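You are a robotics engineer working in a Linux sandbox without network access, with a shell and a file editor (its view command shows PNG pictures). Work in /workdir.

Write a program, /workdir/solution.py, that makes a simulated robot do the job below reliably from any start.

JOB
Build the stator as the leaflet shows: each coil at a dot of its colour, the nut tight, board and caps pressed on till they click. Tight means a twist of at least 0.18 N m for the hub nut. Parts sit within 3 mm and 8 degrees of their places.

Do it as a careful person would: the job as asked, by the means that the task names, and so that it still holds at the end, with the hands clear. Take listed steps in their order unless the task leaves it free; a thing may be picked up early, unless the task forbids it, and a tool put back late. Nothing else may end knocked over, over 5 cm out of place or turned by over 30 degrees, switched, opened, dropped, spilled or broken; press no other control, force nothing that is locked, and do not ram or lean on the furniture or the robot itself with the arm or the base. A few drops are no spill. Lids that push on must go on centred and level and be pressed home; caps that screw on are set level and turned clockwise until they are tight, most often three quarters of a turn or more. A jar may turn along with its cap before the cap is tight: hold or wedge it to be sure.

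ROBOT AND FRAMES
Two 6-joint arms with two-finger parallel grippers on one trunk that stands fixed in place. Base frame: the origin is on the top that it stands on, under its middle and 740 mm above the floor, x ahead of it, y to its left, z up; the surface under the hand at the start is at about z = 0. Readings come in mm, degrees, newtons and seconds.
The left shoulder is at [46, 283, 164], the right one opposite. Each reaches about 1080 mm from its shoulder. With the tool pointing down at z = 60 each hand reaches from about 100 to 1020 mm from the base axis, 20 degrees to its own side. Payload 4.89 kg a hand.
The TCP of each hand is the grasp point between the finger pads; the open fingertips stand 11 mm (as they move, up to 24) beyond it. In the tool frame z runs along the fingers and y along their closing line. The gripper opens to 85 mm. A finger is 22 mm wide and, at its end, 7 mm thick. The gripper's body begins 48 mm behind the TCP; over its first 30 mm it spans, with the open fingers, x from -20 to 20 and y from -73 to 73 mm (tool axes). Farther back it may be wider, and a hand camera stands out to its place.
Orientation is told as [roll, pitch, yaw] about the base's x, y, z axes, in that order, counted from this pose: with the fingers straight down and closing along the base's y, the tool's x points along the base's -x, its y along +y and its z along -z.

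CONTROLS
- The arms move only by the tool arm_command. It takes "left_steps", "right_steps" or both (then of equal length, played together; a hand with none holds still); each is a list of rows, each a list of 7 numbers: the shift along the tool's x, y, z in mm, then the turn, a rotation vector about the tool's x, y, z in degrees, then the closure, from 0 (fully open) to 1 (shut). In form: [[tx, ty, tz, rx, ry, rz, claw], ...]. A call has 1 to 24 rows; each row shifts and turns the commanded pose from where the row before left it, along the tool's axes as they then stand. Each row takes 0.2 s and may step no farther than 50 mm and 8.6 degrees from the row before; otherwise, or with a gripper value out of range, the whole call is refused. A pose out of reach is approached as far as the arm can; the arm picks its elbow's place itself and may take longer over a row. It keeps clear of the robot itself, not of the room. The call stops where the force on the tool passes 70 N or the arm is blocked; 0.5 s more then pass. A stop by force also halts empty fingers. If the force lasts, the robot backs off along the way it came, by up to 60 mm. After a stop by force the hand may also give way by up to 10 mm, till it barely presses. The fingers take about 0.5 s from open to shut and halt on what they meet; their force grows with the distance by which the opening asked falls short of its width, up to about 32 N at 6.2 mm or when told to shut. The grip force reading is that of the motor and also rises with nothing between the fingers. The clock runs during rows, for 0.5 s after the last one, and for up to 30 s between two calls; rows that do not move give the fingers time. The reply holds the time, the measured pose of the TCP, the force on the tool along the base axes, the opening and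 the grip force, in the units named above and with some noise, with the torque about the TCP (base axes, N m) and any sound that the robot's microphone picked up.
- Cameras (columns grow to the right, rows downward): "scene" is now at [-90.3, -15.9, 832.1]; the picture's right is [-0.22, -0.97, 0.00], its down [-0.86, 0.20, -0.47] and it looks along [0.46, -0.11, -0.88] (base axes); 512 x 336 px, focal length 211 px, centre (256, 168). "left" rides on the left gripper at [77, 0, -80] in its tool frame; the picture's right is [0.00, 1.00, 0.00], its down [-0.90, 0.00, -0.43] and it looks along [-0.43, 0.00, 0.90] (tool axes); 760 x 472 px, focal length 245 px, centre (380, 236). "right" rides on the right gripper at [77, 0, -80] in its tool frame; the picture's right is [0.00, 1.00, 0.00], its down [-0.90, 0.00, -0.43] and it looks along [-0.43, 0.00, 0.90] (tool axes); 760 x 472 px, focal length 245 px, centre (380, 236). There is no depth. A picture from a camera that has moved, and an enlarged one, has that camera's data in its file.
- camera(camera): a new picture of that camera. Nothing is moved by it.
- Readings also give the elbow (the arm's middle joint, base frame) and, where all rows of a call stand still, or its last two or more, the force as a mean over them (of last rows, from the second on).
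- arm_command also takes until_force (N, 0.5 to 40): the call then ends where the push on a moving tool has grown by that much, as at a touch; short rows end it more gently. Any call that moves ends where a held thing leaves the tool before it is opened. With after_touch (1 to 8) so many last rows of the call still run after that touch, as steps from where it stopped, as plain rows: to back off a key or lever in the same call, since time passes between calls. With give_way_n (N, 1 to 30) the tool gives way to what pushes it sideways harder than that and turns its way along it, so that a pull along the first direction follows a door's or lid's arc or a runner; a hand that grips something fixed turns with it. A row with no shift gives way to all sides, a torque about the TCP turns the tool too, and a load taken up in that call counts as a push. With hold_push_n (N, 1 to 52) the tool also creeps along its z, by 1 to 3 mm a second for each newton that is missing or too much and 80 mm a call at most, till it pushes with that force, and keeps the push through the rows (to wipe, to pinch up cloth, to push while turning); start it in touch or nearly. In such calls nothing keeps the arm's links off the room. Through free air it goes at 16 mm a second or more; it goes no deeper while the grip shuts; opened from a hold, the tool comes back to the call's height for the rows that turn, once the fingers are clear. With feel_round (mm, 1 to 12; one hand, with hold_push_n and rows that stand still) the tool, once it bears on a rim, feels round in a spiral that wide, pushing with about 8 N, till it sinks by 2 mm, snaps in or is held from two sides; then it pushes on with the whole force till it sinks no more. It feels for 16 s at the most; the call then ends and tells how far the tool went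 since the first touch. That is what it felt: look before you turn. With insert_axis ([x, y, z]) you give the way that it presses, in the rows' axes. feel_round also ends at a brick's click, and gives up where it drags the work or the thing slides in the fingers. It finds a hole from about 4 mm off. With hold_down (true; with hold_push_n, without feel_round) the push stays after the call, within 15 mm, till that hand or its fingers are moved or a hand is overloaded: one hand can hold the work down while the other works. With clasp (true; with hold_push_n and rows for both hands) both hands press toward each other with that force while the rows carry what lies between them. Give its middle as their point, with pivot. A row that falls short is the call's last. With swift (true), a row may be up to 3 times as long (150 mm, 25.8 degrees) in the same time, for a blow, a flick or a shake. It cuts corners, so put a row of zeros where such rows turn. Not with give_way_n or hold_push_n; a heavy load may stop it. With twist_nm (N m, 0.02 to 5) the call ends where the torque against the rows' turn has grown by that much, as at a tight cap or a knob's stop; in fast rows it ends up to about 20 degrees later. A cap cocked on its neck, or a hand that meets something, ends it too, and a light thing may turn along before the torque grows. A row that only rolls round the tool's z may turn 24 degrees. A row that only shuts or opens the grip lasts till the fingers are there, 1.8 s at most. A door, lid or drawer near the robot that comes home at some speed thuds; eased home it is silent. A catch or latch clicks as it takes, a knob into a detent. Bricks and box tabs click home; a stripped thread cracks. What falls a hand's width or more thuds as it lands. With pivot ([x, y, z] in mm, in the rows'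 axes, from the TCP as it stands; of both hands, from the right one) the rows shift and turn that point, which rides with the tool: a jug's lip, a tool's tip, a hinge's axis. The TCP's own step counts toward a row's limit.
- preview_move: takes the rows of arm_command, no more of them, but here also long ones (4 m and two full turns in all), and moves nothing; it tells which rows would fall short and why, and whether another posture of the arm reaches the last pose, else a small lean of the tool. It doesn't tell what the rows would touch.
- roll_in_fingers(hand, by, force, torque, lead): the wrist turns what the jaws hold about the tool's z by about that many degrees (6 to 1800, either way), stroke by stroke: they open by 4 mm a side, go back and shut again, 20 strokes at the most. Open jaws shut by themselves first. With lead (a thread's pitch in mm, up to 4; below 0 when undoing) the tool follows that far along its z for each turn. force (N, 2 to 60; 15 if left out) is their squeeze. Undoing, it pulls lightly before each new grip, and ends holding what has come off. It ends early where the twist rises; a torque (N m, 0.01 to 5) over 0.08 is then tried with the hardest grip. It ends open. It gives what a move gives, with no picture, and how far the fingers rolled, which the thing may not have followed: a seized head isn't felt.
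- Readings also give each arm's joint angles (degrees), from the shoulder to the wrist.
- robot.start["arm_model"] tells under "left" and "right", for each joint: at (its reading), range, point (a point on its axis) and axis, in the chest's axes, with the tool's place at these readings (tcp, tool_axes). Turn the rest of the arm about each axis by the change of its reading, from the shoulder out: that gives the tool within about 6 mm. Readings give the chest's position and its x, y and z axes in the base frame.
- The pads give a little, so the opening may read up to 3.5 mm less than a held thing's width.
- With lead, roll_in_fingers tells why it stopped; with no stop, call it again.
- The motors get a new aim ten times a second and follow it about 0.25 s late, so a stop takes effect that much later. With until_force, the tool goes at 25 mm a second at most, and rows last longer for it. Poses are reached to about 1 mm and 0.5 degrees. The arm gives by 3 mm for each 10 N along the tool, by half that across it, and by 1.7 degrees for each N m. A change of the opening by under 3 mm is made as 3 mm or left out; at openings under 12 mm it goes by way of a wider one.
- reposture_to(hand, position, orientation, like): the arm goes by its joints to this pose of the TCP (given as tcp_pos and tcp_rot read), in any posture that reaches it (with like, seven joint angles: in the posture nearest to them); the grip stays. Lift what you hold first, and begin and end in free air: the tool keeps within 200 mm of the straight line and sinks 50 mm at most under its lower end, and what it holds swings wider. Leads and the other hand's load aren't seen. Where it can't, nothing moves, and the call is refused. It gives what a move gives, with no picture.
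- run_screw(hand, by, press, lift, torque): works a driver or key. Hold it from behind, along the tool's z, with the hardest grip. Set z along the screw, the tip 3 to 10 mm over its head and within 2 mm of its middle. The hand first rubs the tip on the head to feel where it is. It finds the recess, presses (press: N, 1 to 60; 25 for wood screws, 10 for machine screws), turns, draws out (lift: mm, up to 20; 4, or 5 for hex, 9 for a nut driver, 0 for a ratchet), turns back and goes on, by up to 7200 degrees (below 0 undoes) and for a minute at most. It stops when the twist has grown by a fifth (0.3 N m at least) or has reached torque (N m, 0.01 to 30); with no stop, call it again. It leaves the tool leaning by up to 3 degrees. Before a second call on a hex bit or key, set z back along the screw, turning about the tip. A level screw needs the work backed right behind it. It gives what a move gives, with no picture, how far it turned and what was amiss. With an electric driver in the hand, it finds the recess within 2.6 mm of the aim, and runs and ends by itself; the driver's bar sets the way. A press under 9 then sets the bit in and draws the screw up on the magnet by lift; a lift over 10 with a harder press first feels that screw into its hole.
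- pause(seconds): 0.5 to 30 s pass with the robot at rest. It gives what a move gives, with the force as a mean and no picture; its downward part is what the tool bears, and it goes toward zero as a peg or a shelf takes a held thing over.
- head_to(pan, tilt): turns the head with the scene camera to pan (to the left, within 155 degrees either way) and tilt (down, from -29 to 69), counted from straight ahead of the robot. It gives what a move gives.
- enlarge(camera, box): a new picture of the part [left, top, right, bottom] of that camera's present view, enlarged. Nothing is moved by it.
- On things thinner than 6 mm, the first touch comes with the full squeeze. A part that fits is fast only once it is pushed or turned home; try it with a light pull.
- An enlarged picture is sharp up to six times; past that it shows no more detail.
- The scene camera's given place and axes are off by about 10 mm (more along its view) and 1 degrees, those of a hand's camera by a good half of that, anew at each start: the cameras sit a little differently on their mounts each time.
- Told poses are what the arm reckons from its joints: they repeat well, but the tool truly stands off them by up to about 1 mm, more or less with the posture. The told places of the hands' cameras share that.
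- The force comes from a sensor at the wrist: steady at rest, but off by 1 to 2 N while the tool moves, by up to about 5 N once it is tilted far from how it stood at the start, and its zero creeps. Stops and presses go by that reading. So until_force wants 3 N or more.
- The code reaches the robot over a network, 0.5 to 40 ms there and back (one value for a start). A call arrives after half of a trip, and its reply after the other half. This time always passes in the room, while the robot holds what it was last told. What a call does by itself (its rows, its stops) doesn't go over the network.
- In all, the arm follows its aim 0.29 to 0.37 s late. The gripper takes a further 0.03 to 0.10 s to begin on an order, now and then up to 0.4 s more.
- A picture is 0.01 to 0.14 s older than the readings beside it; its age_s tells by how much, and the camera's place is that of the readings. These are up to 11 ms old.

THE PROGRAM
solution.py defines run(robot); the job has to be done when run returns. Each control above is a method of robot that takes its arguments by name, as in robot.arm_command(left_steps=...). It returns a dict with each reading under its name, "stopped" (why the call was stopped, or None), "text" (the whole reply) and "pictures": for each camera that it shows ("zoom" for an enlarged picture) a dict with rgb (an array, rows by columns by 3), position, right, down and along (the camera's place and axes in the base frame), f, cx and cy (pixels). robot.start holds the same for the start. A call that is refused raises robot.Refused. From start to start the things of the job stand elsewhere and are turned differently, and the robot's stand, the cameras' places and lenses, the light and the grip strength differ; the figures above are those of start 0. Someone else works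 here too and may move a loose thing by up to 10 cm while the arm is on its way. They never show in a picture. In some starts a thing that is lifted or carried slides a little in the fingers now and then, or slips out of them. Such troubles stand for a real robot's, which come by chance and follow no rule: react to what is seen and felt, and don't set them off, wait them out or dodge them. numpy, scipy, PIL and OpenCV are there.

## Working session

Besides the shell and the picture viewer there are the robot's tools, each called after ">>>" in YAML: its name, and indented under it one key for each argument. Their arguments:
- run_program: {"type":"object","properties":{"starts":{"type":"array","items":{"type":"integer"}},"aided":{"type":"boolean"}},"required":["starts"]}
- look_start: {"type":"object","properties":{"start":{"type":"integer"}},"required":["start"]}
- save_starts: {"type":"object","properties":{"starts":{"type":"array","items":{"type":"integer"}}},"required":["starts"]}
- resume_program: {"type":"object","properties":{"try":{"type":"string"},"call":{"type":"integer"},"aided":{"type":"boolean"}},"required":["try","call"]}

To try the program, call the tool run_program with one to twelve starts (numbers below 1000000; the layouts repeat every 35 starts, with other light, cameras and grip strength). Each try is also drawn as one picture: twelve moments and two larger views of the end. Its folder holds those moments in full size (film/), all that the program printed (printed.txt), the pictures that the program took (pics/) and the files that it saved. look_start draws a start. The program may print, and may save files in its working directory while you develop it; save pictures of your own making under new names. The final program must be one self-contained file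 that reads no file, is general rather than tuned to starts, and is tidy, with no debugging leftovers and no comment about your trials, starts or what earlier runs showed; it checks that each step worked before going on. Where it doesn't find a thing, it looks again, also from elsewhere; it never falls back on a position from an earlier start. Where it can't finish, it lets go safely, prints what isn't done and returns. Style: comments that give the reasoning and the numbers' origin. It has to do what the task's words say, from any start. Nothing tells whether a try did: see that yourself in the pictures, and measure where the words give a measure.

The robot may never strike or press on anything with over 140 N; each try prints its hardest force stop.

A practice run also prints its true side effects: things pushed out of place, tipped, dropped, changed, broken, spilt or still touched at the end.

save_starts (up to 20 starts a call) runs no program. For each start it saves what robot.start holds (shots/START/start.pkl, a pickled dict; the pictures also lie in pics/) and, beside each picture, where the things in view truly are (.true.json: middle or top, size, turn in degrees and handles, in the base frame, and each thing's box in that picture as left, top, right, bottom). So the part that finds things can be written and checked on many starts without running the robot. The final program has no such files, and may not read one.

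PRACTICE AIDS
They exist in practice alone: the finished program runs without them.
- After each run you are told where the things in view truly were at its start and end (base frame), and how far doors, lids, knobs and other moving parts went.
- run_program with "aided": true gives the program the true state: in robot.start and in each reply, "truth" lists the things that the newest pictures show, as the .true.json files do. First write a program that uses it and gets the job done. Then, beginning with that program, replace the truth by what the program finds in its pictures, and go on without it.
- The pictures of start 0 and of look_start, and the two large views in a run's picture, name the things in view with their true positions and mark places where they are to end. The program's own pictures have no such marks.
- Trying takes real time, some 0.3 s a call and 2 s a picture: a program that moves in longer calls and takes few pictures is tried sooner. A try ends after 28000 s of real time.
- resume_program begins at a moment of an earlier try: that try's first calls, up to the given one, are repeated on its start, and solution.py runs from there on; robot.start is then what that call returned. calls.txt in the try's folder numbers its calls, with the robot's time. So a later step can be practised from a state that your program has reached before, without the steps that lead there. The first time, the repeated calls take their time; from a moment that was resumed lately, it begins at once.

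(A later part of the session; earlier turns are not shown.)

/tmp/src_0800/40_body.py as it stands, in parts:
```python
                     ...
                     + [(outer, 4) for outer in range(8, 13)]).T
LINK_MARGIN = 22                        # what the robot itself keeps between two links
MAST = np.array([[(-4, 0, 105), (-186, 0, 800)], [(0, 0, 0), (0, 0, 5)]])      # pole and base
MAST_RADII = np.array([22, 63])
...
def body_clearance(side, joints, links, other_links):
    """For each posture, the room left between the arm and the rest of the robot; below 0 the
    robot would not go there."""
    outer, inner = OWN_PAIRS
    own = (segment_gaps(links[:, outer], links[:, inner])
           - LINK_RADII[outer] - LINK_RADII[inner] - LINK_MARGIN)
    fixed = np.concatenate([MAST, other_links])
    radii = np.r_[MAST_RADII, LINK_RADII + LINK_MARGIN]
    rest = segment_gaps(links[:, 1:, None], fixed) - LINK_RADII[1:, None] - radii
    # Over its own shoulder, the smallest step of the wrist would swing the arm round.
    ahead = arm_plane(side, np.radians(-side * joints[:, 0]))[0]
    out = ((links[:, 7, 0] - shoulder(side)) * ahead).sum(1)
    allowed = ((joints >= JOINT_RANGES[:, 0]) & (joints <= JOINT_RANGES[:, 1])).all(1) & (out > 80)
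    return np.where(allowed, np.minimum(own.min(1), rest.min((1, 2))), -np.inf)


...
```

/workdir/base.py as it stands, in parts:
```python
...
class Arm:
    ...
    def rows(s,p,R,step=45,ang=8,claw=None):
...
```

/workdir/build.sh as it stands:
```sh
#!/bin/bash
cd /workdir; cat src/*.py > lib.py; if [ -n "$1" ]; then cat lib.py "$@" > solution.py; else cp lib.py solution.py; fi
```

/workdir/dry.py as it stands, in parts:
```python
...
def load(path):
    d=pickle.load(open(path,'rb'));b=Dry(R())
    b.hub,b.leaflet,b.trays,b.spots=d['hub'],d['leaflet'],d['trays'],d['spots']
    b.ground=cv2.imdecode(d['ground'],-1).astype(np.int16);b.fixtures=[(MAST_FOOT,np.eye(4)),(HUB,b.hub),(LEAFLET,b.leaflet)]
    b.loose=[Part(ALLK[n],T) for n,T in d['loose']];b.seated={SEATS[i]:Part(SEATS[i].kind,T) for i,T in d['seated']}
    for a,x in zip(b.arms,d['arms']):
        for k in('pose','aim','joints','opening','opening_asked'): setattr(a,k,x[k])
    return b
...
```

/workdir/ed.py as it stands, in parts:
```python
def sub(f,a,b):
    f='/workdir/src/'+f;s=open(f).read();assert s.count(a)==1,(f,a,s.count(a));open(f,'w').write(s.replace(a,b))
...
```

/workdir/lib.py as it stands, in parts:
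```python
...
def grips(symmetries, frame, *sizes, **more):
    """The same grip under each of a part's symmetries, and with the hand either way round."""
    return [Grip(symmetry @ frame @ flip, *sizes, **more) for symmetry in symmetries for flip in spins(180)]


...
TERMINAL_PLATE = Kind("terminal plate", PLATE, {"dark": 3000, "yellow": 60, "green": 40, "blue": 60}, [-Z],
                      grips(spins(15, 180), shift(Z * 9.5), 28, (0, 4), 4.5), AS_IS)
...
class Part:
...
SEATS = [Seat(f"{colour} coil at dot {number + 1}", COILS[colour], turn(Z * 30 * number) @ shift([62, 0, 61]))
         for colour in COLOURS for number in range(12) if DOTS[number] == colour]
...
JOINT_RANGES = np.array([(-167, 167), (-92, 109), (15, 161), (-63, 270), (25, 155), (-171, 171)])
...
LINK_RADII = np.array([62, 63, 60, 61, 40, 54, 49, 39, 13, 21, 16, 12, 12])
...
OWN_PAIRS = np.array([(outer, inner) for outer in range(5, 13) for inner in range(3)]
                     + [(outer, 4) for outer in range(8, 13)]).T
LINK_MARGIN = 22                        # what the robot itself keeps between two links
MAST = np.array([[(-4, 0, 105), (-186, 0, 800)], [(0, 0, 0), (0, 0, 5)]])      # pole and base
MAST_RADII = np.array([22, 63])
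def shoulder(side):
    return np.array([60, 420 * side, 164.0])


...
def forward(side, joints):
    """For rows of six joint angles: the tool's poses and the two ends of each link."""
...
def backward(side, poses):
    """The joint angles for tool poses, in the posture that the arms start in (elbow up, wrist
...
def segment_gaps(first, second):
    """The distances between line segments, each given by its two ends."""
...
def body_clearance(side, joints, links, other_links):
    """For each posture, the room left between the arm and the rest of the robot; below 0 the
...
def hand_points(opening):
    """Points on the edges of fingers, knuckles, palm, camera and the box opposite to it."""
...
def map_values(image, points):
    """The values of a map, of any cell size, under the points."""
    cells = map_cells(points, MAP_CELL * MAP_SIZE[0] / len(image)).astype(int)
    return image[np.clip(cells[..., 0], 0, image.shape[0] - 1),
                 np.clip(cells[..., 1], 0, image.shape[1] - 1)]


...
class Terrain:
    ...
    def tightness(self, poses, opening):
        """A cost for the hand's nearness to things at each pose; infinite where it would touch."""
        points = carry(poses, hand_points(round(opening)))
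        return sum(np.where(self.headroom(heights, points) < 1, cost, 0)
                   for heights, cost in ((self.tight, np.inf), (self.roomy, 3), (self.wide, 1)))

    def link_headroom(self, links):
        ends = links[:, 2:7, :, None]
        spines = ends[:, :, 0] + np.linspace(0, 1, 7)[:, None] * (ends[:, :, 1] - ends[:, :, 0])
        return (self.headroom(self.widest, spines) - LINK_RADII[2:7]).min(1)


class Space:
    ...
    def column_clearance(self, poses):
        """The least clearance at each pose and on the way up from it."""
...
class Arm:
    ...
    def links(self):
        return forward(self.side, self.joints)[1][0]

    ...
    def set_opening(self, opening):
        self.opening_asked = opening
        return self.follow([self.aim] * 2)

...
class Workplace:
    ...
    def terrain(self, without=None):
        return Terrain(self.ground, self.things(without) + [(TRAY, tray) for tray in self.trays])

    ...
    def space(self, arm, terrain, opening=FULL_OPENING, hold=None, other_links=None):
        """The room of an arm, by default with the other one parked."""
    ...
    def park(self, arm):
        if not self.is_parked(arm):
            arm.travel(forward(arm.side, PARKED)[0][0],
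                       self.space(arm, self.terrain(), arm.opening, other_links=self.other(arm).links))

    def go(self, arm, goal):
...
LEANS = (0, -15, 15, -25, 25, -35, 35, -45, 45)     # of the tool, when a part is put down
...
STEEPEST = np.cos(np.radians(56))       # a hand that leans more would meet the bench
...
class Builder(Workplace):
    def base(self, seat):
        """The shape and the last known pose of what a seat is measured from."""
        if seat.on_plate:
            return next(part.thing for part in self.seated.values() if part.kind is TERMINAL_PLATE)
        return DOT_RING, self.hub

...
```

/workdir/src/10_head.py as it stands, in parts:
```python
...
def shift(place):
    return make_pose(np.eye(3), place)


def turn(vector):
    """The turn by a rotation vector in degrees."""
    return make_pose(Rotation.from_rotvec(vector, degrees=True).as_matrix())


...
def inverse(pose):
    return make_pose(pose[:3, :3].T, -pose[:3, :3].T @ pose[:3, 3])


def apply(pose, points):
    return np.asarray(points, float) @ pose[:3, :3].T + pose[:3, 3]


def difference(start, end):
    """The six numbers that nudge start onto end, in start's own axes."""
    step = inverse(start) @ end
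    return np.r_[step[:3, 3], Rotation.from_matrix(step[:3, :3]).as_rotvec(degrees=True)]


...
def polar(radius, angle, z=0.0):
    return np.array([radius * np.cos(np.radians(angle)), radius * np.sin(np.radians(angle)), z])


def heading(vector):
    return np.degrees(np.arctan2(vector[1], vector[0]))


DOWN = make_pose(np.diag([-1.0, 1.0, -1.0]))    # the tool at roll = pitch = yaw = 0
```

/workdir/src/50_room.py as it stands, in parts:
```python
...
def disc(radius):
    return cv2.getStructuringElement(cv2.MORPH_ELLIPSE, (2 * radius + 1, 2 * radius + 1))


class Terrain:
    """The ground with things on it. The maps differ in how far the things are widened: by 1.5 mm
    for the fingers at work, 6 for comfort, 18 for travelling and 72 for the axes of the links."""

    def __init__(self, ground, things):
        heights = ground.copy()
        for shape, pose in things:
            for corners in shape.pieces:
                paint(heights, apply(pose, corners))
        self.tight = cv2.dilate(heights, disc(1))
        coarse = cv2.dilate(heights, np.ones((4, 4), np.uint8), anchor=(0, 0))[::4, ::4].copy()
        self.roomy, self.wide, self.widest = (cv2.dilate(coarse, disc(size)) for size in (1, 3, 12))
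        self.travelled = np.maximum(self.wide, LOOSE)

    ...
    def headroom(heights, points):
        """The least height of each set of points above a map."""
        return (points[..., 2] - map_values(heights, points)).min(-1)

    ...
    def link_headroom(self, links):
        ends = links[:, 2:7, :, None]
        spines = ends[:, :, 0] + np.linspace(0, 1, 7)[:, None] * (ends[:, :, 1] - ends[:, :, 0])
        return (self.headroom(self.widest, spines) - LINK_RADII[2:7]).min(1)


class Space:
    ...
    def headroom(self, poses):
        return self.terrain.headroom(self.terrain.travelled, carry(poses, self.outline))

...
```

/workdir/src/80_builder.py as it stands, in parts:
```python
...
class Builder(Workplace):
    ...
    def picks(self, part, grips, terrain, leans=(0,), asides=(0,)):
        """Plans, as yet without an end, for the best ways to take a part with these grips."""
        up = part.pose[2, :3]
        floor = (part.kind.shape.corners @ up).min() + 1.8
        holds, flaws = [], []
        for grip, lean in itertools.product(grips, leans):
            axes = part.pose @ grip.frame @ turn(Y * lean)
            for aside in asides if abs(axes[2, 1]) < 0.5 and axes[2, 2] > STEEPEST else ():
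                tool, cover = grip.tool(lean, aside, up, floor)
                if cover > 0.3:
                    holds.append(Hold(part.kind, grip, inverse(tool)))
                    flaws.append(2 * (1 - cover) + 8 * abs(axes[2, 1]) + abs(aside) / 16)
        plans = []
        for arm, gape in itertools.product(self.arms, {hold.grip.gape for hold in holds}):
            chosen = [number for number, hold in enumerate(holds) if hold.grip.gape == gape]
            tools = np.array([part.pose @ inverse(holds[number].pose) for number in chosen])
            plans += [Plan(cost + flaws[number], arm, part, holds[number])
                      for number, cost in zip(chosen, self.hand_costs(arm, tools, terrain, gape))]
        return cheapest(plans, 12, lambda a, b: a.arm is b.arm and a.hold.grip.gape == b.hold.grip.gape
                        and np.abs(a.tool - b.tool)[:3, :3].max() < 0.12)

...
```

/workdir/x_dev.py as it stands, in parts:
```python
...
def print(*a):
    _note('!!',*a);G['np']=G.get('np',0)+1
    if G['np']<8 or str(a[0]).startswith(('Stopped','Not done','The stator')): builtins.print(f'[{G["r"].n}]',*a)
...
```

```bash
cd /workdir && cat dry.py why.py t9.py ed.py fits.py; ls runs | tail -30
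```

```text
"""planner dry run: perfect arms, no pictures"""
import lib,sys,io,contextlib,collections
from dev import *
ALLK={k.name:k for g in BY_SIZE for k in g}
class R:
    Refused=KeyError
    start=pickle.load(open('shots/0/start.pkl','rb'))
S=collections.Counter()
def follow(a,poses,**o):
    q=backward(a.side,np.array(poses));assert np.isfinite(q).all(),'unreachable row'
    S['rows']+=len(poses);a.pose=a.aim=poses[-1];a.joints=q[-1]
    a.opening=a.hold.grip.width if a.hold else (a.opening_asked if a.opening_asked>=a.opening else a.opening_asked+7*(len(poses)==2 and not o))
    return dict(stopped=None)
Arm.follow=follow
class Dry(Builder):
    def look_again(s,arm,part): pass
    def check_hold(s,arm): pass
    def measure_base(s,arm,seat): return s.base(seat)[1]
    def drive_home(s,arm,seat,end):
        arm.follow([end@inverse(arm.hold.pose)]);s.let_go(arm);s.withdraw(arm);s.seated[seat]=Part(seat.kind,end)
    def put_down(s,arm,end):
        S['relay '+arm.hold.kind.name.split()[-1]]+=1;kind=arm.hold.kind;tool=end@inverse(arm.hold.pose)
        s.go(arm,s.above(arm,tool));arm.follow([tool]);s.let_go(arm);s.loose.append(Part(kind,end));s.withdraw(arm)
    def pick(s,plan):
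        a=plan.arm;a.follow([plan.tool]);a.hold=plan.hold;a.opening=plan.hold.grip.width;a.opening_asked=a.opening-7;s.loose.remove(plan.part)
    def search(s,*a): pass
    def check_seat(s,*a): pass
    def missing(s): return []
def load(path):
    d=pickle.load(open(path,'rb'));b=Dry(R())
    b.hub,b.leaflet,b.trays,b.spots=d['hub'],d['leaflet'],d['trays'],d['spots']
    b.ground=cv2.imdecode(d['ground'],-1).astype(np.int16);b.fixtures=[(MAST_FOOT,np.eye(4)),(HUB,b.hub),(LEAFLET,b.leaflet)]
    b.loose=[Part(ALLK[n],T) for n,T in d['loose']];b.seated={SEATS[i]:Part(SEATS[i].kind,T) for i,T in d['seated']}
    for a,x in zip(b.arms,d['arms']):
        for k in('pose','aim','joints','opening','opening_asked'): setattr(a,k,x[k])
    return b
def dry(path):
    S.clear();t=time.time();b=load(path);o=io.StringIO();fails=[]
    with contextlib.redirect_stdout(o):
        for seat in SEATS:
            if seat in b.seated: continue
            try: b.fill(seat)
            except Trouble as e:
                fails.append(seat.name);b.seated[seat]=Part(seat.kind,b.base(seat)[1]@seat.place)
                for a in b.arms: a.hold=None
                p=[p for p in b.loose if p.kind is seat.kind]
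                if p: b.loose.remove(p[0]);fails.append(p[0].pose[:2,3].round())
        b.leave()
    msgs=collections.Counter(o.getvalue().splitlines())
    return f'{path.split("/")[1][4:]} {time.time()-t:.0f}s {dict(S)} FAIL {fails} {dict(msgs)}'
if __name__=='__main__':
    import multiprocessing as mp
    ps=[p for a in sys.argv[1:] for p in sorted(glob.glob(f'runs/{a}/states/0.pkl'))]
    with mp.Pool(2) as P:
        for l in P.imap(dry,ps): print(l[:600],flush=True)
from dry import *
def parts_of(b,name): return [p for p in b.loose if p.kind.name==name]
def why(b,part,leans=LEANS):
    print(part.kind.name,part.pose[:3,3].round(),'z axis',part.pose[:3,2].round(2),'x',part.pose[:3,0].round(2))
    up=part.pose[2,:3];floor=(part.kind.shape.corners@up).min()+1.8;T=b.terrain(without=part);rows=[]
    for gi,grip in enumerate(part.kind.grips):
        for lean in leans:
            axes=part.pose@grip.frame@turn(Y*lean)
            if abs(axes[2,1])<.3 and axes[2,2]>STEEPEST:
                tool,cover=grip.tool(lean,up,floor);P=(part.pose@tool)[None];t=T.tightness(P,grip.gape)[0];o=[]
                for arm in b.arms:
                    sp=b.space(arm,T,grip.gape);q=backward(arm.side,P)
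                    if not np.isfinite(q).all(): o.append('noik');continue
                    L=forward(arm.side,q)[1];outer,inner=OWN_PAIRS
                    own=segment_gaps(L[:,outer],L[:,inner])-LINK_RADII[outer]-LINK_RADII[inner]-LINK_MARGIN
                    fixed=np.concatenate([MAST,sp.other_links]);rad=np.r_[MAST_RADII,LINK_RADII+LINK_MARGIN]
                    rest=(segment_gaps(L[:,1:,None],fixed)-LINK_RADII[1:,None]-rad)[0];k=np.unravel_index(rest.argmin(),rest.shape)
                    j=own.argmin();bad=np.flatnonzero((q[0]<JOINT_RANGES[:,0])|(q[0]>JOINT_RANGES[:,1]))
                    o.append(f'col {sp.column_clearance(P)[0]:.0f} own {own.min():.0f}({outer[j]},{inner[j]}) rest {rest.min():.0f}({k[0]+1},{k[1]-2}) ter {T.link_headroom(L)[0]+10:.0f} bad {bad}')
                rows.append(f' g{gi} up{grip.frame[2,2]:.0f} lean {lean} tilt {np.degrees(np.arccos(axes[2,2])):.0f} cover {cover:.2f} tight {t} | '+' | '.join(o))
    print('\n'.join(rows[:int(sys.argv[3]) if len(sys.argv)>3 else 20]))
if __name__=='__main__':
    b=load(f'runs/{sys.argv[1]}/states/0.pkl')
    for s in SEATS[:13]: b.seated[s]=Part(s.kind,b.base(s)[1]@s.place)
    p=parts_of(b,sys.argv[2])[0];b.loose=[q for q in b.loose if 'coil' not in q.kind.name and q.kind is not TERMINAL_PLATE]
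    why(b,p,(0,-25,25,-45,45))
from dev import *
import sys,collections
for r in sorted(glob.glob(f'runs/{sys.argv[1]}_*')):
    d=pickle.load(open(r+'/states/0.pkl','rb'));c=collections.Counter(s.kind.name for s in SEATS);c.subtract(n for n,_ in d['loose'])
    L=open(r+'/log.txt').read().splitlines();import re
    p=[l for l in L if ' parts ' in l][0];sc=[float(x) for x in re.findall(r'float64\(([\d.]+)\)\)',p)]
    print(r[5:],'hub',d['hub'][:2,3].round(),'leaf',[l for l in L if 'leaflet' in l][0].split('leaflet')[1][:32],'trays',len(d['trays']),'miss',dict(+c),'low',sorted(sc)[:3])
def sub(f,a,b):
    f='/workdir/src/'+f;s=open(f).read();assert s.count(a)==1,(f,a,s.count(a));open(f,'w').write(s.replace(a,b))
def between(f,a,z,b):
    """replace from the start of a up to (not including) z"""
    f='/workdir/src/'+f;s=open(f).read();assert s.count(a)==1,(f,a,s.count(a));i=s.index(a);j=s.index(z,i) if z else len(s);open(f,'w').write(s[:i]+b+s[j:])
import sys,glob,cv2
from dev import sheet
run=sys.argv[1];pat=sys.argv[2] if len(sys.argv)>2 else '';lo=int(sys.argv[3]) if len(sys.argv)>3 else 0;hi=int(sys.argv[4]) if len(sys.argv)>4 else 99999
fs=[f for f in sorted(glob.glob(f'runs/{run}/fits/*.png')) if any(p in f.split('/')[-1] for p in pat.split(',')) and lo<=int(f.split('/')[-1][:4])<=hi]
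sheet([cv2.imread(f) for f in fs[-24:]],6 if len(fs)>4 else len(fs))
015_start0
016_start1
016_start10
016_start14
016_start18
016_start32
016_start34
017_start0
018_start0
019_start0
020_start0
021_start0
022_start1
023_start1
024_start1
024_start2
024_start3
024_start4
025_start40
025_start41
025_start42
025_start43
025_start44
025_start45
025_start46
025_start47
025_start48
025_start49
025_start50
025_start51
```

```bash
cd /workdir && ./build.sh && cat > why.py <<'E'
from dry import *
def parts_of(b,name): return [p for p in b.loose if p.kind.name==name]
def why(b,part,leans=LEANS,n=24):
    print(part.kind.name,part.pose[:3,3].round(),'z axis',part.pose[:3,2].round(2),'x',part.pose[:3,0].round(2))
    up=part.pose[2,:3];floor=(part.kind.shape.corners@up).min()+1.8;T=b.terrain(without=part);rows=[]
    for gi,grip in enumerate(part.kind.grips):
        for lean in leans:
            axes=part.pose@grip.frame@turn(Y*lean)
            if abs(axes[2,1])<.3 and axes[2,2]>STEEPEST:
                tool,cover=grip.tool(lean,0,up,floor);P=(part.pose@tool)[None];t=T.tightness(P,grip.gape)[0];o=[]
                for arm in b.arms:
                    sp=b.space(arm,T,grip.gape);q=backward(arm.side,P)
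                    if not np.isfinite(q).all(): o.append('noik');continue
                    L=forward(arm.side,q)[1];outer,inner=OWN_PAIRS
                    own=segment_gaps(L[:,outer],L[:,inner])-LINK_RADII[outer]-LINK_RADII[inner]-LINK_MARGIN
                    fixed=np.concatenate([MAST,sp.other_links]);rad=np.r_[MAST_RADII,LINK_RADII+LINK_MARGIN]
                    rest=(segment_gaps(L[:,1:,None],fixed)-LINK_RADII[1:,None]-rad)[0];k=np.unravel_index(rest.argmin(),rest.shape)
                    j=own.argmin();bad=np.flatnonzero((q[0]<JOINT_RANGES[:,0])|(q[0]>JOINT_RANGES[:,1]))
                    o.append(f'col {sp.column_clearance(P)[0]:.0f} own {own.min():.0f}({outer[j]},{inner[j]}) rest {rest.min():.0f}({k[0]+1},{k[1]-2}) ter {T.link_headroom(L)[0]+10:.0f} bad {bad}')
                rows.append(f' g{gi} lean {lean} cov {cover:.1f} tight {t} | '+' | '.join(o))
    print('\n'.join(rows[:n]))
if __name__=='__main__':
    b=load(f'runs/{sys.argv[1]}/states/0.pkl')
    for s in SEATS[:13]: b.seated[s]=Part(s.kind,b.base(s)[1]@s.place)
    p=parts_of(b,sys.argv[2])[0];b.loose=[q for q in b.loose if 'coil' not in q.kind.name and q.kind is not TERMINAL_PLATE]
    print([(q.kind.name,q.pose[:2,3].round()) for q in b.loose],[(t[:2,3].round(),round(heading(t[:3,0]))) for t in b.trays])
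    why(b,p,(0,-25,25,-45,45))
E
python why.py 024_start1 'hall board'; ls runs/024_start1 runs/024_start1/film; cat dev.py
```

```text
[('blue cap', array([ 7., 91.])), ('green cap', array([ 49., 157.])), ('yellow cap', array([ 34., 226.])), ('nut', array([ 40., 289.])), ('spacer', array([-92., 210.])), ('hall board', array([ -52., -376.]))] [(array([ 266., -316.]), 104), (array([274., 204.]), 76)]
hall board [ -52. -376.   -0.] z axis [-0. -0.  1.] x [0.65 0.76 0.  ]
 g0 lean 0 cov 1.0 tight 0.0 | col -36 own 94(9,4) rest -36(12,0) ter 114 bad [] | noik
 g0 lean -25 cov 0.3 tight 0.0 | col -inf own 71(9,4) rest -61(3,-2) ter 33 bad [] | col -inf own -56(5,0) rest 291(11,-1) ter 110 bad [2]
 g0 lean 25 cov 0.3 tight 0.0 | col -48 own 122(9,4) rest -48(12,0) ter 95 bad [] | col -inf own -115(7,1) rest 203(1,-1) ter -210 bad [1]
 g0 lean -45 cov 0.0 tight 0.0 | noik | col -inf own -7(12,0) rest 300(11,-1) ter 114 bad [0]
 g0 lean 45 cov 0.0 tight 0.0 | col -47 own 144(9,4) rest -47(12,0) ter -3 bad [] | col -inf own -90(8,1) rest 175(6,-2) ter 61 bad [2]
 g1 lean 0 cov 1.0 tight 0.0 | col -36 own 87(8,4) rest -36(11,0) ter 114 bad [] | noik
 g1 lean -25 cov 0.3 tight 0.0 | col -48 own 120(8,4) rest -48(11,0) ter 95 bad [] | col -inf own -115(7,1) rest 203(1,-1) ter -210 bad [1]
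 g1 lean 25 cov 0.3 tight 0.0 | col -inf own 59(8,4) rest -61(3,-2) ter 33 bad [] | col -inf own -56(5,0) rest 291(12,-1) ter 110 bad [2]
 g1 lean -45 cov 0.0 tight 0.0 | col -47 own 145(8,4) rest -47(11,0) ter -3 bad [] | col -inf own -77(9,1) rest 175(6,-2) ter 61 bad [2 5]
 g1 lean 45 cov 0.0 tight 0.0 | noik | col -inf own -7(11,0) rest 300(12,-1) ter 114 bad [0]
 g2 lean 0 cov 0.9 tight 0.0 | col -51 own 122(10,4) rest -51(8,0) ter 114 bad [] | noik
 g2 lean -25 cov 0.3 tight 0.0 | col -75 own 150(9,4) rest -75(7,0) ter 114 bad [] | noik
 g2 lean 25 cov 0.3 tight 1.0 | col -46 own 83(10,4) rest -1(8,0) ter -46 bad [] | col -36 own -35(8,1) rest 237(6,-2) ter -36 bad []
 g2 lean -45 cov 0.1 tight 0.0 | noik | noik
 g2 lean 45 cov 0.1 tight inf | col -150 own 46(10,4) rest -25(4,-2) ter -150 bad [] | col -107 own 27(8,1) rest 161(5,-2) ter -107 bad []
 g3 lean 0 cov 0.9 tight 1.0 | col -24 own 122(10,4) rest -24(9,0) ter 114 bad [] | noik
 g3 lean -25 cov 0.3 tight inf | col -46 own 83(10,4) rest 24(4,-2) ter -46 bad [] | col -36 own -5(9,1) rest 237(6,-2) ter -36 bad []
 g3 lean 25 cov 0.3 tight 0.0 | col -75 own 150(9,4) rest -75(7,0) ter 114 bad [] | noik
 g3 lean -45 cov 0.1 tight inf | col -150 own 46(10,4) rest -25(4,-2) ter -150 bad [] | col -107 own 40(11,0) rest 161(5,-2) ter -107 bad []
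 g3 lean 45 cov 0.1 tight 0.0 | noik | noik
 g4 lean -45 cov 0.0 tight 0.0 | col -47 own 144(9,4) rest -47(12,0) ter -12 bad [] | col -inf own -82(8,1) rest 174(6,-2) ter 61 bad [2]
 g5 lean 45 cov 0.0 tight 0.0 | col -47 own 145(8,4) rest -47(11,0) ter -12 bad [] | col -inf own -70(9,1) rest 174(6,-2) ter 61 bad [2 5]
runs/024_start1:
calls.txt
film
film.png
fits
pics
printed.txt
solution.py
states

runs/024_start1/film:
00_0s.png
01_40s.png
02_66s.png
03_111s.png
04_169s.png
05_241s.png
06_300s.png
07_427s.png
08_531s.png
09_737s.png
10_908s.png
11_1051s.png
from lib import *
import pickle,json,glob,time
np.set_printoptions(suppress=True,linewidth=160,precision=2)
def overlay(v,shape,T,im=None,col=(255,0,255),crop=None,size=420):
    if im is None: im=np.clip(v.rgb[:,:,::-1],0,255).astype(np.uint8).copy()
    ch=visible_edges(v,shape,T);u=v.pixels(apply(T,shape.points[ch]))
    c=v.pixels(apply(T,shape.corners));lo=c.min(0);hi=c.max(0);m=(lo+hi)/2;h=(hi-lo).max()*.58;k=size/2/h
    out=cv2.warpAffine(im,np.array([[k,0,size/2-k*m[0]],[0,k,size/2-k*m[1]]]),(size,size),flags=cv2.INTER_CUBIC)
    for p in (u-m)*k+size/2: cv2.circle(out,(int(p[0]*16),int(p[1]*16)),14,col,-1,cv2.LINE_AA,4)
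    return out
def sheet(ims,cols,name='a'):
    H=max(i.shape[0] for i in ims);W=max(i.shape[1] for i in ims);rows=(len(ims)+cols-1)//cols
    o=np.zeros((rows*H,cols*W,3),np.uint8)
    for k,i in enumerate(ims): o[k//cols*H:k//cols*H+i.shape[0],k%cols*W:k%cols*W+i.shape[1]]=i
    cv2.imwrite(f'/workdir/v/{name}.png',o)
def label(im,t): cv2.putText(im,t,(4,16),0,.5,(0,0,0),3);cv2.putText(im,t,(4,16),0,.5,(255,255,255),1);return im
def old_view(run,name,w=85):
    p=pickle.load(open(f'/workdir/runs/{run}/saved.pkl','rb'))[name]
    return View(p,np.ones(3,np.float32),np.load('/workdir/e0.npy'),make_pose(p['R'],p['tcp']),w)
def load_pic(path):
    j=json.load(open(path[:-4]+'.json'));p={k:np.array(v) if isinstance(v,list) else v for k,v in j.items()}
    p['rgb']=cv2.imread(path)[:,:,::-1].copy();return p
MOUNT=shift([76,0,-79.7])@turn([0,-25.5,0])@turn(Z*90)
def unpack(d): return View(d['picture'],d['gains'],d['error'],d['tool'],d['opening'])

def unpack(d):
    if 'blockers' in d:
        v=View(d['picture'],d['gains'],d['error'],[(finger_shape(d['opening']),d['tool'])]);v.unmasked=d['unmasked'];return v
    v=View(d['picture'],d['gains'],d['error'],[(finger_shape(d['opening']),d['tool'])])
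    best=None
    for side in (1,-1):
        q=backward(side,d['tool'])
        if np.isfinite(q).all():
            best=side
    v.tool=d['tool']
    return v
```

View /workdir/runs/024_start1/film.png

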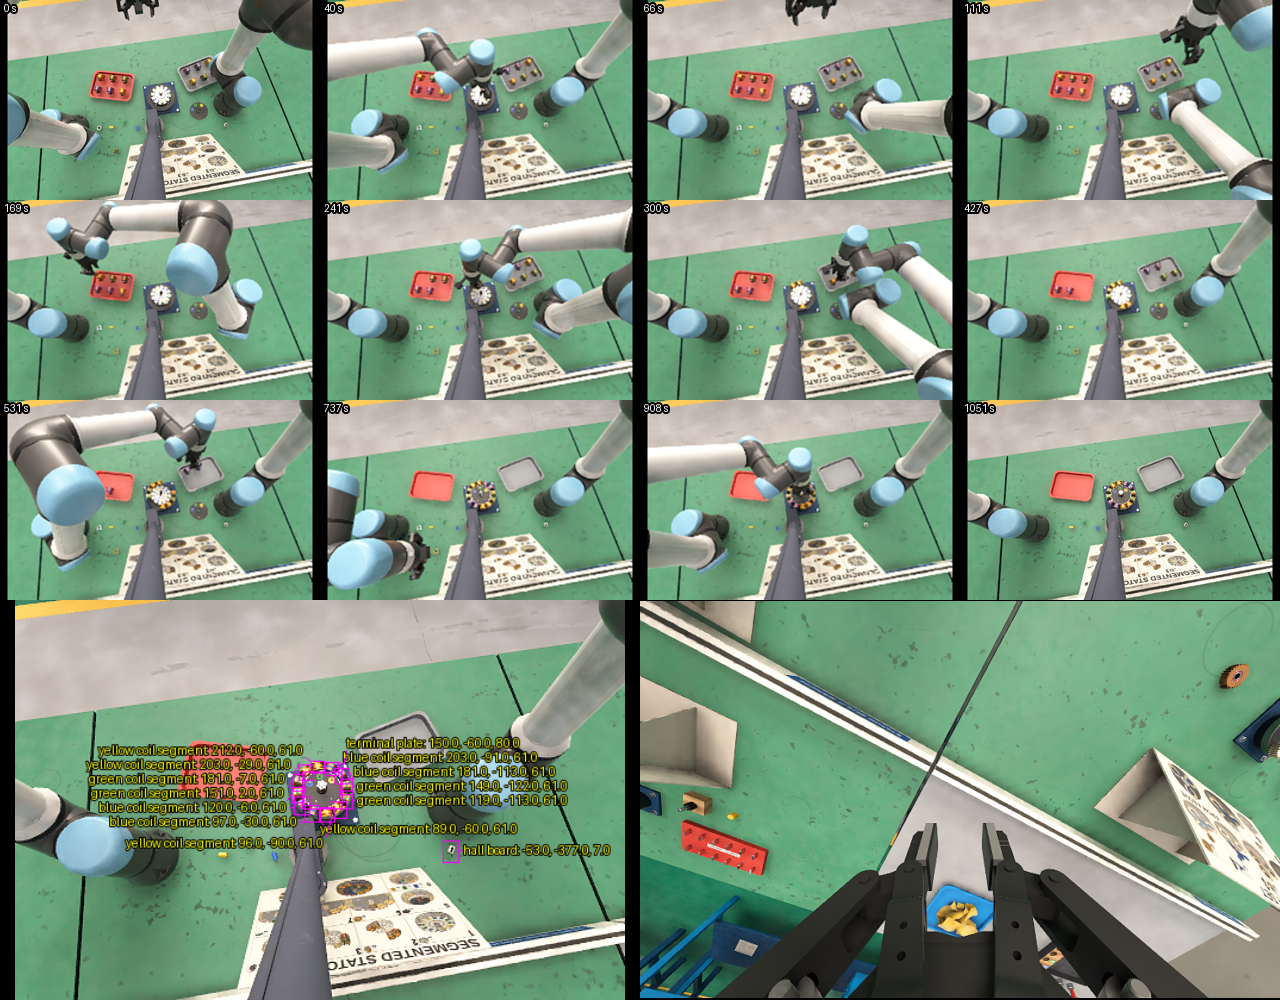

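```bash
cd /workdir && cat > x_pv.py <<'E'

import pickle,re
def run(robot):
    b=Builder(robot);L,R=b.arms
    b.ground[:]=0
    b.park(R)
    b.go(L,shift([250,-300,330])@DOWN)
    out=[]
    def ok(poses,claw):
        ch=[L.aim]+poses
        r=robot.preview_move(left_steps=[[*difference(a,c).tolist(),claw] for a,c in zip(ch,ch[1:])])
        return r['text']
    base=shoulder(-1)*[1,1,0]
    n=0
    for opening in (85,30):
        L.set_opening(opening);claw=1-opening/85
        for ang in (60,150):
          for yaw in range(0,360,30):
            ax=turn(Z*yaw)@DOWN
            far=shift(base+polar(210,ang,32))@ax
            if not np.isfinite(backward(1,far)).all() or abs(backward(1,far)[0,5])>170: continue
            way=[shift(base+polar(300,60,300))@turn(Z*((yaw+180)%360-180)/2)@DOWN,shift(base+polar(260,ang,200))@ax,far]
            t=ok(way,claw)
            if 'every row' not in t: print(opening,ang,yaw,'far fails',t[:150]);continue
            lo,hi=70,210
            while hi-lo>2.5:
                m=(lo+hi)/2;t=ok(way+[shift(base+polar(m,ang,32))@ax],claw)
                if 'every row' in t: hi=m
                else: lo=m;last=t
            P=shift(base+polar(hi,ang,32))@ax;q=backward(1,P);lk=forward(1,q)[1][0]
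            g=segment_gaps(lk[1:,None],R.links)-LINK_RADII[1:,None]-LINK_RADII;k=np.unravel_index(g.argmin(),g.shape)
            out.append((opening,ang,yaw,hi,q,R.joints));print(opening,ang,yaw,round(hi),'gap',round(g.min()),(int(k[0])+1,int(k[1])),g[6:,0].round())
    print(last)
    pickle.dump(out,open('pv.pkl','wb'))
E
./build.sh x_pv.py
```

```text
(no output)
```

>>> run_program:
  starts: [0]
  aided: true

```text
start 0: the program ran to its end; ended at 26 s after 278 calls; force stops 0; side effects: none; picture: runs/026_start0/film.png
truly, at the start (base frame, mm): yellow coil segment middle [163.0, 179.0, 28.0], turned -178.0 degrees; yellow coil segment middle [308.0, -331.0, 28.0], turned -177.0 degrees; green coil segment middle [243.0, 116.0, 28.0], turned -175.0 degrees; green coil segment middle [236.0, -402.0, 28.0], turned 179.0 degrees; blue coil segment middle [175.0, 39.0, 28.0], turned -172.0 degrees; blue coil segment middle [311.0, -471.0, 28.0], turned -178.0 degrees; yellow coil segment middle [249.0, 46.0, 28.0], turned -176.0 degrees; green coil segment middle [237.0, 185.0, 28.0], turned -173.0 degrees; green coil segment middle [235.0, -332.0, 28.0], turned -179.0 degrees; blue coil segment middle [169.0, 109.0, 28.0], turned -177.0 degrees; blue coil segment middle [310.0, -400.0, 28.0], turned -176.0 degrees; terminal plate middle [401.0, 38.0, 7.0], turned 14.0 degrees; hall board middle [487.0, -138.0, 7.0], turned -28.0 degrees; yellow terminal cap middle [519.0, -428.0, 7.0], turned 63.0 degrees; green terminal cap middle [508.0, -251.0, 11.0], turned -66.0 degrees; blue terminal cap middle [390.0, -359.0, 7.0], turned 99.0 degrees
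truly, at the end (base frame, mm): yellow coil segment middle [308.0, -331.0, 28.0], turned -177.0 degrees; green coil segment middle [243.0, 116.0, 28.0], turned -175.0 degrees; green coil segment middle [236.0, -402.0, 28.0], turned 179.0 degrees; blue coil segment middle [175.0, 39.0, 28.0], turned -172.0 degrees; blue coil segment middle [311.0, -471.0, 28.0], turned -178.0 degrees; yellow coil segment middle [249.0, 46.0, 28.0], turned -176.0 degrees; yellow coil segment middle [237.0, -472.0, 28.0], turned 178.0 degrees; green coil segment middle [237.0, 185.0, 28.0], turned -173.0 degrees; green coil segment middle [235.0, -332.0, 28.0], turned -179.0 degrees; blue coil segment middle [169.0, 109.0, 28.0], turned -177.0 degrees; blue coil segment middle [310.0, -400.0, 28.0], turned -176.0 degrees; terminal plate middle [401.0, 38.0, 7.0], turned 14.0 degrees; hall board middle [487.0, -138.0, 7.0], turned -28.0 degrees; green terminal cap middle [508.0, -251.0, 11.0], turned -66.0 degrees; stator hub middle [350.0, -140.0, 63.0], turned 180.0 degrees; segment tray middle [271.0, -401.0, 9.0], turned -89.0 degrees
); short by 184.0 mm and 28.0 degrees; another posture of the arm
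85 150 150 far fails left hand would fall short: row 2, 3 (row 2: joint 6 at its end (1 is at the shoulder); short by 271.0 mm and 50.0 degrees; another posture of the arm
85 150 180 155 gap 16 (8, 0) [ 54.  16. 110.  58.  61. 109.]
85 150 210 171 gap 43 (11, 0) [ 70.  73. 112.  44.  43. 139.]
85 150 240 173 gap 32 (11, 0) [ 72. 105.  95.  34.  32. 146.]
85 150 270 160 gap 33 (11, 0) [ 59. 115.  60.  33.  33. 128.]
85 150 300 133 gap 16 (9, 0) [ 32. 103.  16.  38.  42.  88.]
85 150 330 131 gap 6 (9, 0) [ 30. 106.   6.  53.  65.  65.]
30 60 0 153 gap 27 (12, 0) [ 52.  58.  95.  27. 121.  27.]
30 60 30 155 gap 16 (8, 0) [ 54.  16. 110.  58. 109.  61.]
30 60 60 173 gap 11 (8, 0) [ 72.  11. 132.  95. 105. 105.]
30 60 90 160 gap 20 (8, 0) [ 59.  20. 114.  62.  65. 114.]
30 60 150 far fails left hand would fall short: row 2, 3 (row 2: joint 6 at its end (1 is at the shoulder); short by 55.0 mm and 38.0 degrees; another posture of the arm 
30 60 180 153 gap 27 (11, 0) [ 52. 108.  54.  27.  27. 121.]
30 60 210 129 gap 12 (9, 0) [28. 99. 12. 34. 38. 84.]
30 60 240 131 gap 6 (9, 0) [ 30. 106.   6.  53.  65.  65.]
30 60 270 131 gap 14 (9, 0) [ 30. 101.  14.  36.  86.  40.]
30 60 300 149 gap 23 (10, 0) [ 48. 104.  50.  23. 117.  23.]
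30 60 330 155 gap 14 (12, 0) [ 54.  88.  78.  16. 128.  14.]
30 150 0 136 gap 18 (9, 0) [ 35. 106.  18.  40.  90.  43.]
30 150 30 153 gap 27 (12, 0) [ 52. 108.  54.  27. 121.  27.]
30 150 60 153 gap 12 (12, 0) [ 52.  86.  76.  14. 126.  12.]
30 150 120 far fails left hand would fall short: row 2, 3 (row 2: joint 6 at its end (1 is at the shoulder); short by 184.0 mm and 28.0 degrees; another posture of the arm
30 150 150 far fails left hand would fall short: row 2, 3 (row 2: joint 6 at its end (1 is at the shoulder); short by 271.0 mm and 50.0 degrees; another posture of the arm
30 150 180 155 gap 16 (8, 0) [ 54.  16. 110.  58.  61. 109.]
30 150 210 153 gap 27 (11, 0) [ 52.  58.  95.  27.  27. 121.]
30 150 240 153 gap 12 (11, 0) [ 52.  86.  76.  14.  12. 126.]
30 150 270 140 gap 14 (10, 0) [ 39.  96.  41.  14.  15. 108.]
30 150 300 131 gap 14 (9, 0) [ 30. 101.  14.  36.  40.  86.]
30 150 330 131 gap 6 (9, 0) [ 30. 106.   6.  53.  65.  65.]
left hand would fall short: row 4 (row 4: the arm would meet the other arm; short by 4.0 mm and 0.0 degrees; no clear posture reaches the last pose from here; it does with the tool turned by [4.0, -14.0, 0.0] degrees about the base axes)
```

```bash
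cd /workdir && ./build.sh && cat > t10.py <<'E'
from why import *
b=load('runs/024_start1/states/0.pkl')
for s in SEATS[:13]: b.seated[s]=Part(s.kind,b.base(s)[1]@s.place)
p=parts_of(b,'hall board')[0];b.loose=[q for q in b.loose if 'coil' not in q.kind.name and q.kind is not TERMINAL_PLATE]
print(b.leaflet[:2,3],heading(b.leaflet[:3,0]),apply(b.leaflet,[[0,210,0],[0,-210,0],[149,210,265],[149,-210,265]]))
T=b.terrain(without=p);up=p.pose[2,:3];floor=1.8
sheetpts=apply(b.leaflet,np.array([[149*s,y,265*s] for s in np.linspace(0,1,60) for y in np.linspace(-210,210,90)]))
for gi in (2,3):
  g=p.kind.grips[gi]
  for lean in (-25,-20,-15,-10,10,15,20,25):
    tool,cover=g.tool(lean,0,up,floor);P=(p.pose@tool)[None]
    for arm in b.arms:
        q=backward(arm.side,P)
        if not np.isfinite(q).all(): continue
        sp=b.space(arm,T,g.gape);L=forward(arm.side,q)[1]
        bc=body_clearance(arm.side,q,L,sp.other_links)[0]
        if bc<-30: continue
        d=(segment_gaps(L[0][:,None],np.stack([sheetpts,sheetpts+.01],1)).min(1)-LINK_RADII)
        pts=apply(P[0],hand_points(25));h=pts[:,2]-map_values(T.tight,pts)
        print(gi,lean,arm.name,'cover',round(cover,2),'body',round(bc),'ter',round(T.link_headroom(L)[0]+10),'tight',round(h.min()),apply(inverse(P[0]),pts[h.argmin()]).round(),'true gap',d[2:].round(),q.round())
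E
python t10.py
```

```text
[-81.63 -66.57] 179.96787716973446 [[ -81.75 -276.57    0.  ]
 [ -81.51  143.43    0.  ]
 [-230.75 -276.48  265.  ]
 [-230.51  143.52  265.  ]]
2 15 left cover 0.53 body -25 ter 25 tight 8 [-11.  16.  24.] true gap [123. 157. 179.  60.  59.  66. 142.  42.  82. 118.  76.] [[  92.   48.   72.  129.  102. -129.]]
2 20 left cover 0.38 body -14 ter -3 tight 8 [-11.  16.  24.] true gap [122. 155. 160.  42.  40.  54. 130.  31.  74. 117.  74.] [[  94.   48.   74.  134.  106. -128.]]
2 25 left cover 0.28 body -1 ter -46 tight 8 [-11.  16.  24.] true gap [120. 151. 141.  23.  21.  39. 118.  20.  65. 115.  71.] [[  95.   48.   76.  139.  110. -128.]]
3 -25 left cover 0.28 body 24 ter -46 tight -85 [ 104.  -10. -122.] true gap [120. 151. 141.  23.  21.  39.   6. 102.  65.  71. 115.] [[ 95.  48.  76. 139. 110.  52.]]
3 -25 right cover 0.28 body -5 ter -36 tight -85 [ 104.  -10. -122.] true gap [159. 476. 196. 116.  24.  39.   6. 102.  65.  71. 115.] [[113. -31. 158. 104. 101. 156.]]
3 -20 left cover 0.38 body 16 ter -3 tight -63 [104.  11. -74.] true gap [122. 155. 160.  42.  40.  54.   6. 114.  74.  74. 117.] [[ 94.  48.  74. 134. 106.  52.]]
3 -20 right cover 0.38 body -20 ter 8 tight -63 [104.  11. -74.] true gap [151. 498. 217. 137.  46.  54.   6. 114.  74.  74. 117.] [[110. -40. 160. 102. 100. 152.]]
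3 -15 left cover 0.53 body 5 ter 25 tight -36 [104.  11. -74.] true gap [123. 157. 179.  60.  59.  66.  10. 124.  82.  76. 118.] [[ 92.  48.  72. 129. 102.  51.]]
3 -10 left cover 0.67 body -5 ter 71 tight -8 [104.  23. -74.] true gap [124. 158. 197.  78.  76.  77.  19. 133.  90.  78. 120.] [[ 91.  49.  69. 124.  98.  50.]]
```

```bash
cd /workdir && cat > e1.py <<'E'
from ed import *
sub('40_body.py','''LINK_MARGIN = 22                        # what the robot itself keeps between two links
''','''OWN_MARGIN, OTHER_MARGIN = 22, 16       # what the robot itself keeps within an arm and between the two
''')
sub('40_body.py','LINK_RADII[inner] - LINK_MARGIN)','LINK_RADII[inner] - OWN_MARGIN)')
sub('40_body.py','LINK_RADII + LINK_MARGIN]','LINK_RADII + OTHER_MARGIN]')
sub('50_room.py','''    for the fingers at work, 6 for comfort, 18 for travelling and 72 for the axes of the links."""''',
'''    for the fingers at work, 6 for comfort, 18 for travelling and 66 for finding open spots. In the
    domed one they are padded all round by the radius of the arm's links."""''')
sub('50_room.py','''        self.roomy, self.wide, self.widest = (cv2.dilate(coarse, disc(size)) for size in (1, 3, 12))
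''','''        widened = {size: cv2.dilate(coarse, disc(size)) for size in (1, 3, 6, 8, 10, 11)}   # 6 mm cells
        self.roomy, self.wide, self.widest = widened[1], widened[3], widened[11]
        self.domed = np.max([image + int(np.sqrt(11 ** 2 - size ** 2) * 6) for size, image in widened.items()],
                            axis=0)
''')
sub('50_room.py','''        return (self.headroom(self.widest, spines) - LINK_RADII[2:7]).min(1)''','''        return self.headroom(self.domed, spines).min(1)''')
sub('80_builder.py','if cover > 0.3:','if cover > 0.2:')
E
python e1.py && ./build.sh && sed -i 's/LINK_RADII\[inner\]-LINK_MARGIN/LINK_RADII[inner]-OWN_MARGIN/;s/LINK_RADII+LINK_MARGIN/LINK_RADII+OTHER_MARGIN/' why.py && python t10.py && OMP_NUM_THREADS=1 python dry.py '024_start1'
```

```text
[-81.63 -66.57] 179.96787716973446 [[ -81.75 -276.57    0.  ]
 [ -81.51  143.43    0.  ]
 [-230.75 -276.48  265.  ]
 [-230.51  143.52  265.  ]]
2 10 left cover 0.67 body -29 ter 109 tight 8 [-11.  16.  24.] true gap [124. 158. 197.  78.  76.  77. 153.  52.  90. 120.  78.] [[  91.   49.   69.  124.   98. -130.]]
2 15 left cover 0.53 body -19 ter 74 tight 8 [-11.  16.  24.] true gap [123. 157. 179.  60.  59.  66. 142.  42.  82. 118.  76.] [[  92.   48.   72.  129.  102. -129.]]
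2 20 left cover 0.38 body -8 ter 36 tight 8 [-11.  16.  24.] true gap [122. 155. 160.  42.  40.  54. 130.  31.  74. 117.  74.] [[  94.   48.   74.  134.  106. -128.]]
2 25 left cover 0.28 body 5 ter -1 tight 8 [-11.  16.  24.] true gap [120. 151. 141.  23.  21.  39. 118.  20.  65. 115.  71.] [[  95.   48.   76.  139.  110. -128.]]
3 -25 left cover 0.28 body 24 ter -1 tight -85 [ 104.  -10. -122.] true gap [120. 151. 141.  23.  21.  39.   6. 102.  65.  71. 115.] [[ 95.  48.  76. 139. 110.  52.]]
3 -25 right cover 0.28 body -5 ter 3 tight -85 [ 104.  -10. -122.] true gap [159. 476. 196. 116.  24.  39.   6. 102.  65.  71. 115.] [[113. -31. 158. 104. 101. 156.]]
3 -20 left cover 0.38 body 22 ter 36 tight -63 [104.  11. -74.] true gap [122. 155. 160.  42.  40.  54.   6. 114.  74.  74. 117.] [[ 94.  48.  74. 134. 106.  52.]]
3 -20 right cover 0.38 body -20 ter 48 tight -63 [104.  11. -74.] true gap [151. 498. 217. 137.  46.  54.   6. 114.  74.  74. 117.] [[110. -40. 160. 102. 100. 152.]]
3 -15 left cover 0.53 body 11 ter 74 tight -36 [104.  11. -74.] true gap [123. 157. 179.  60.  59.  66.  10. 124.  82.  76. 118.] [[ 92.  48.  72. 129. 102.  51.]]
3 -10 left cover 0.67 body 1 ter 109 tight -8 [104.  23. -74.] true gap [124. 158. 197.  78.  76.  77.  19. 133.  90.  78. 120.] [[ 91.  49.  69. 124.  98.  50.]]
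start1 13s {'rows': 1868, 'relay nut': 1, 'relay cap': 5} FAIL ['hall board'] {'no hand can take the hall board to its seat': 1, 'the hall board was not found': 1}
```

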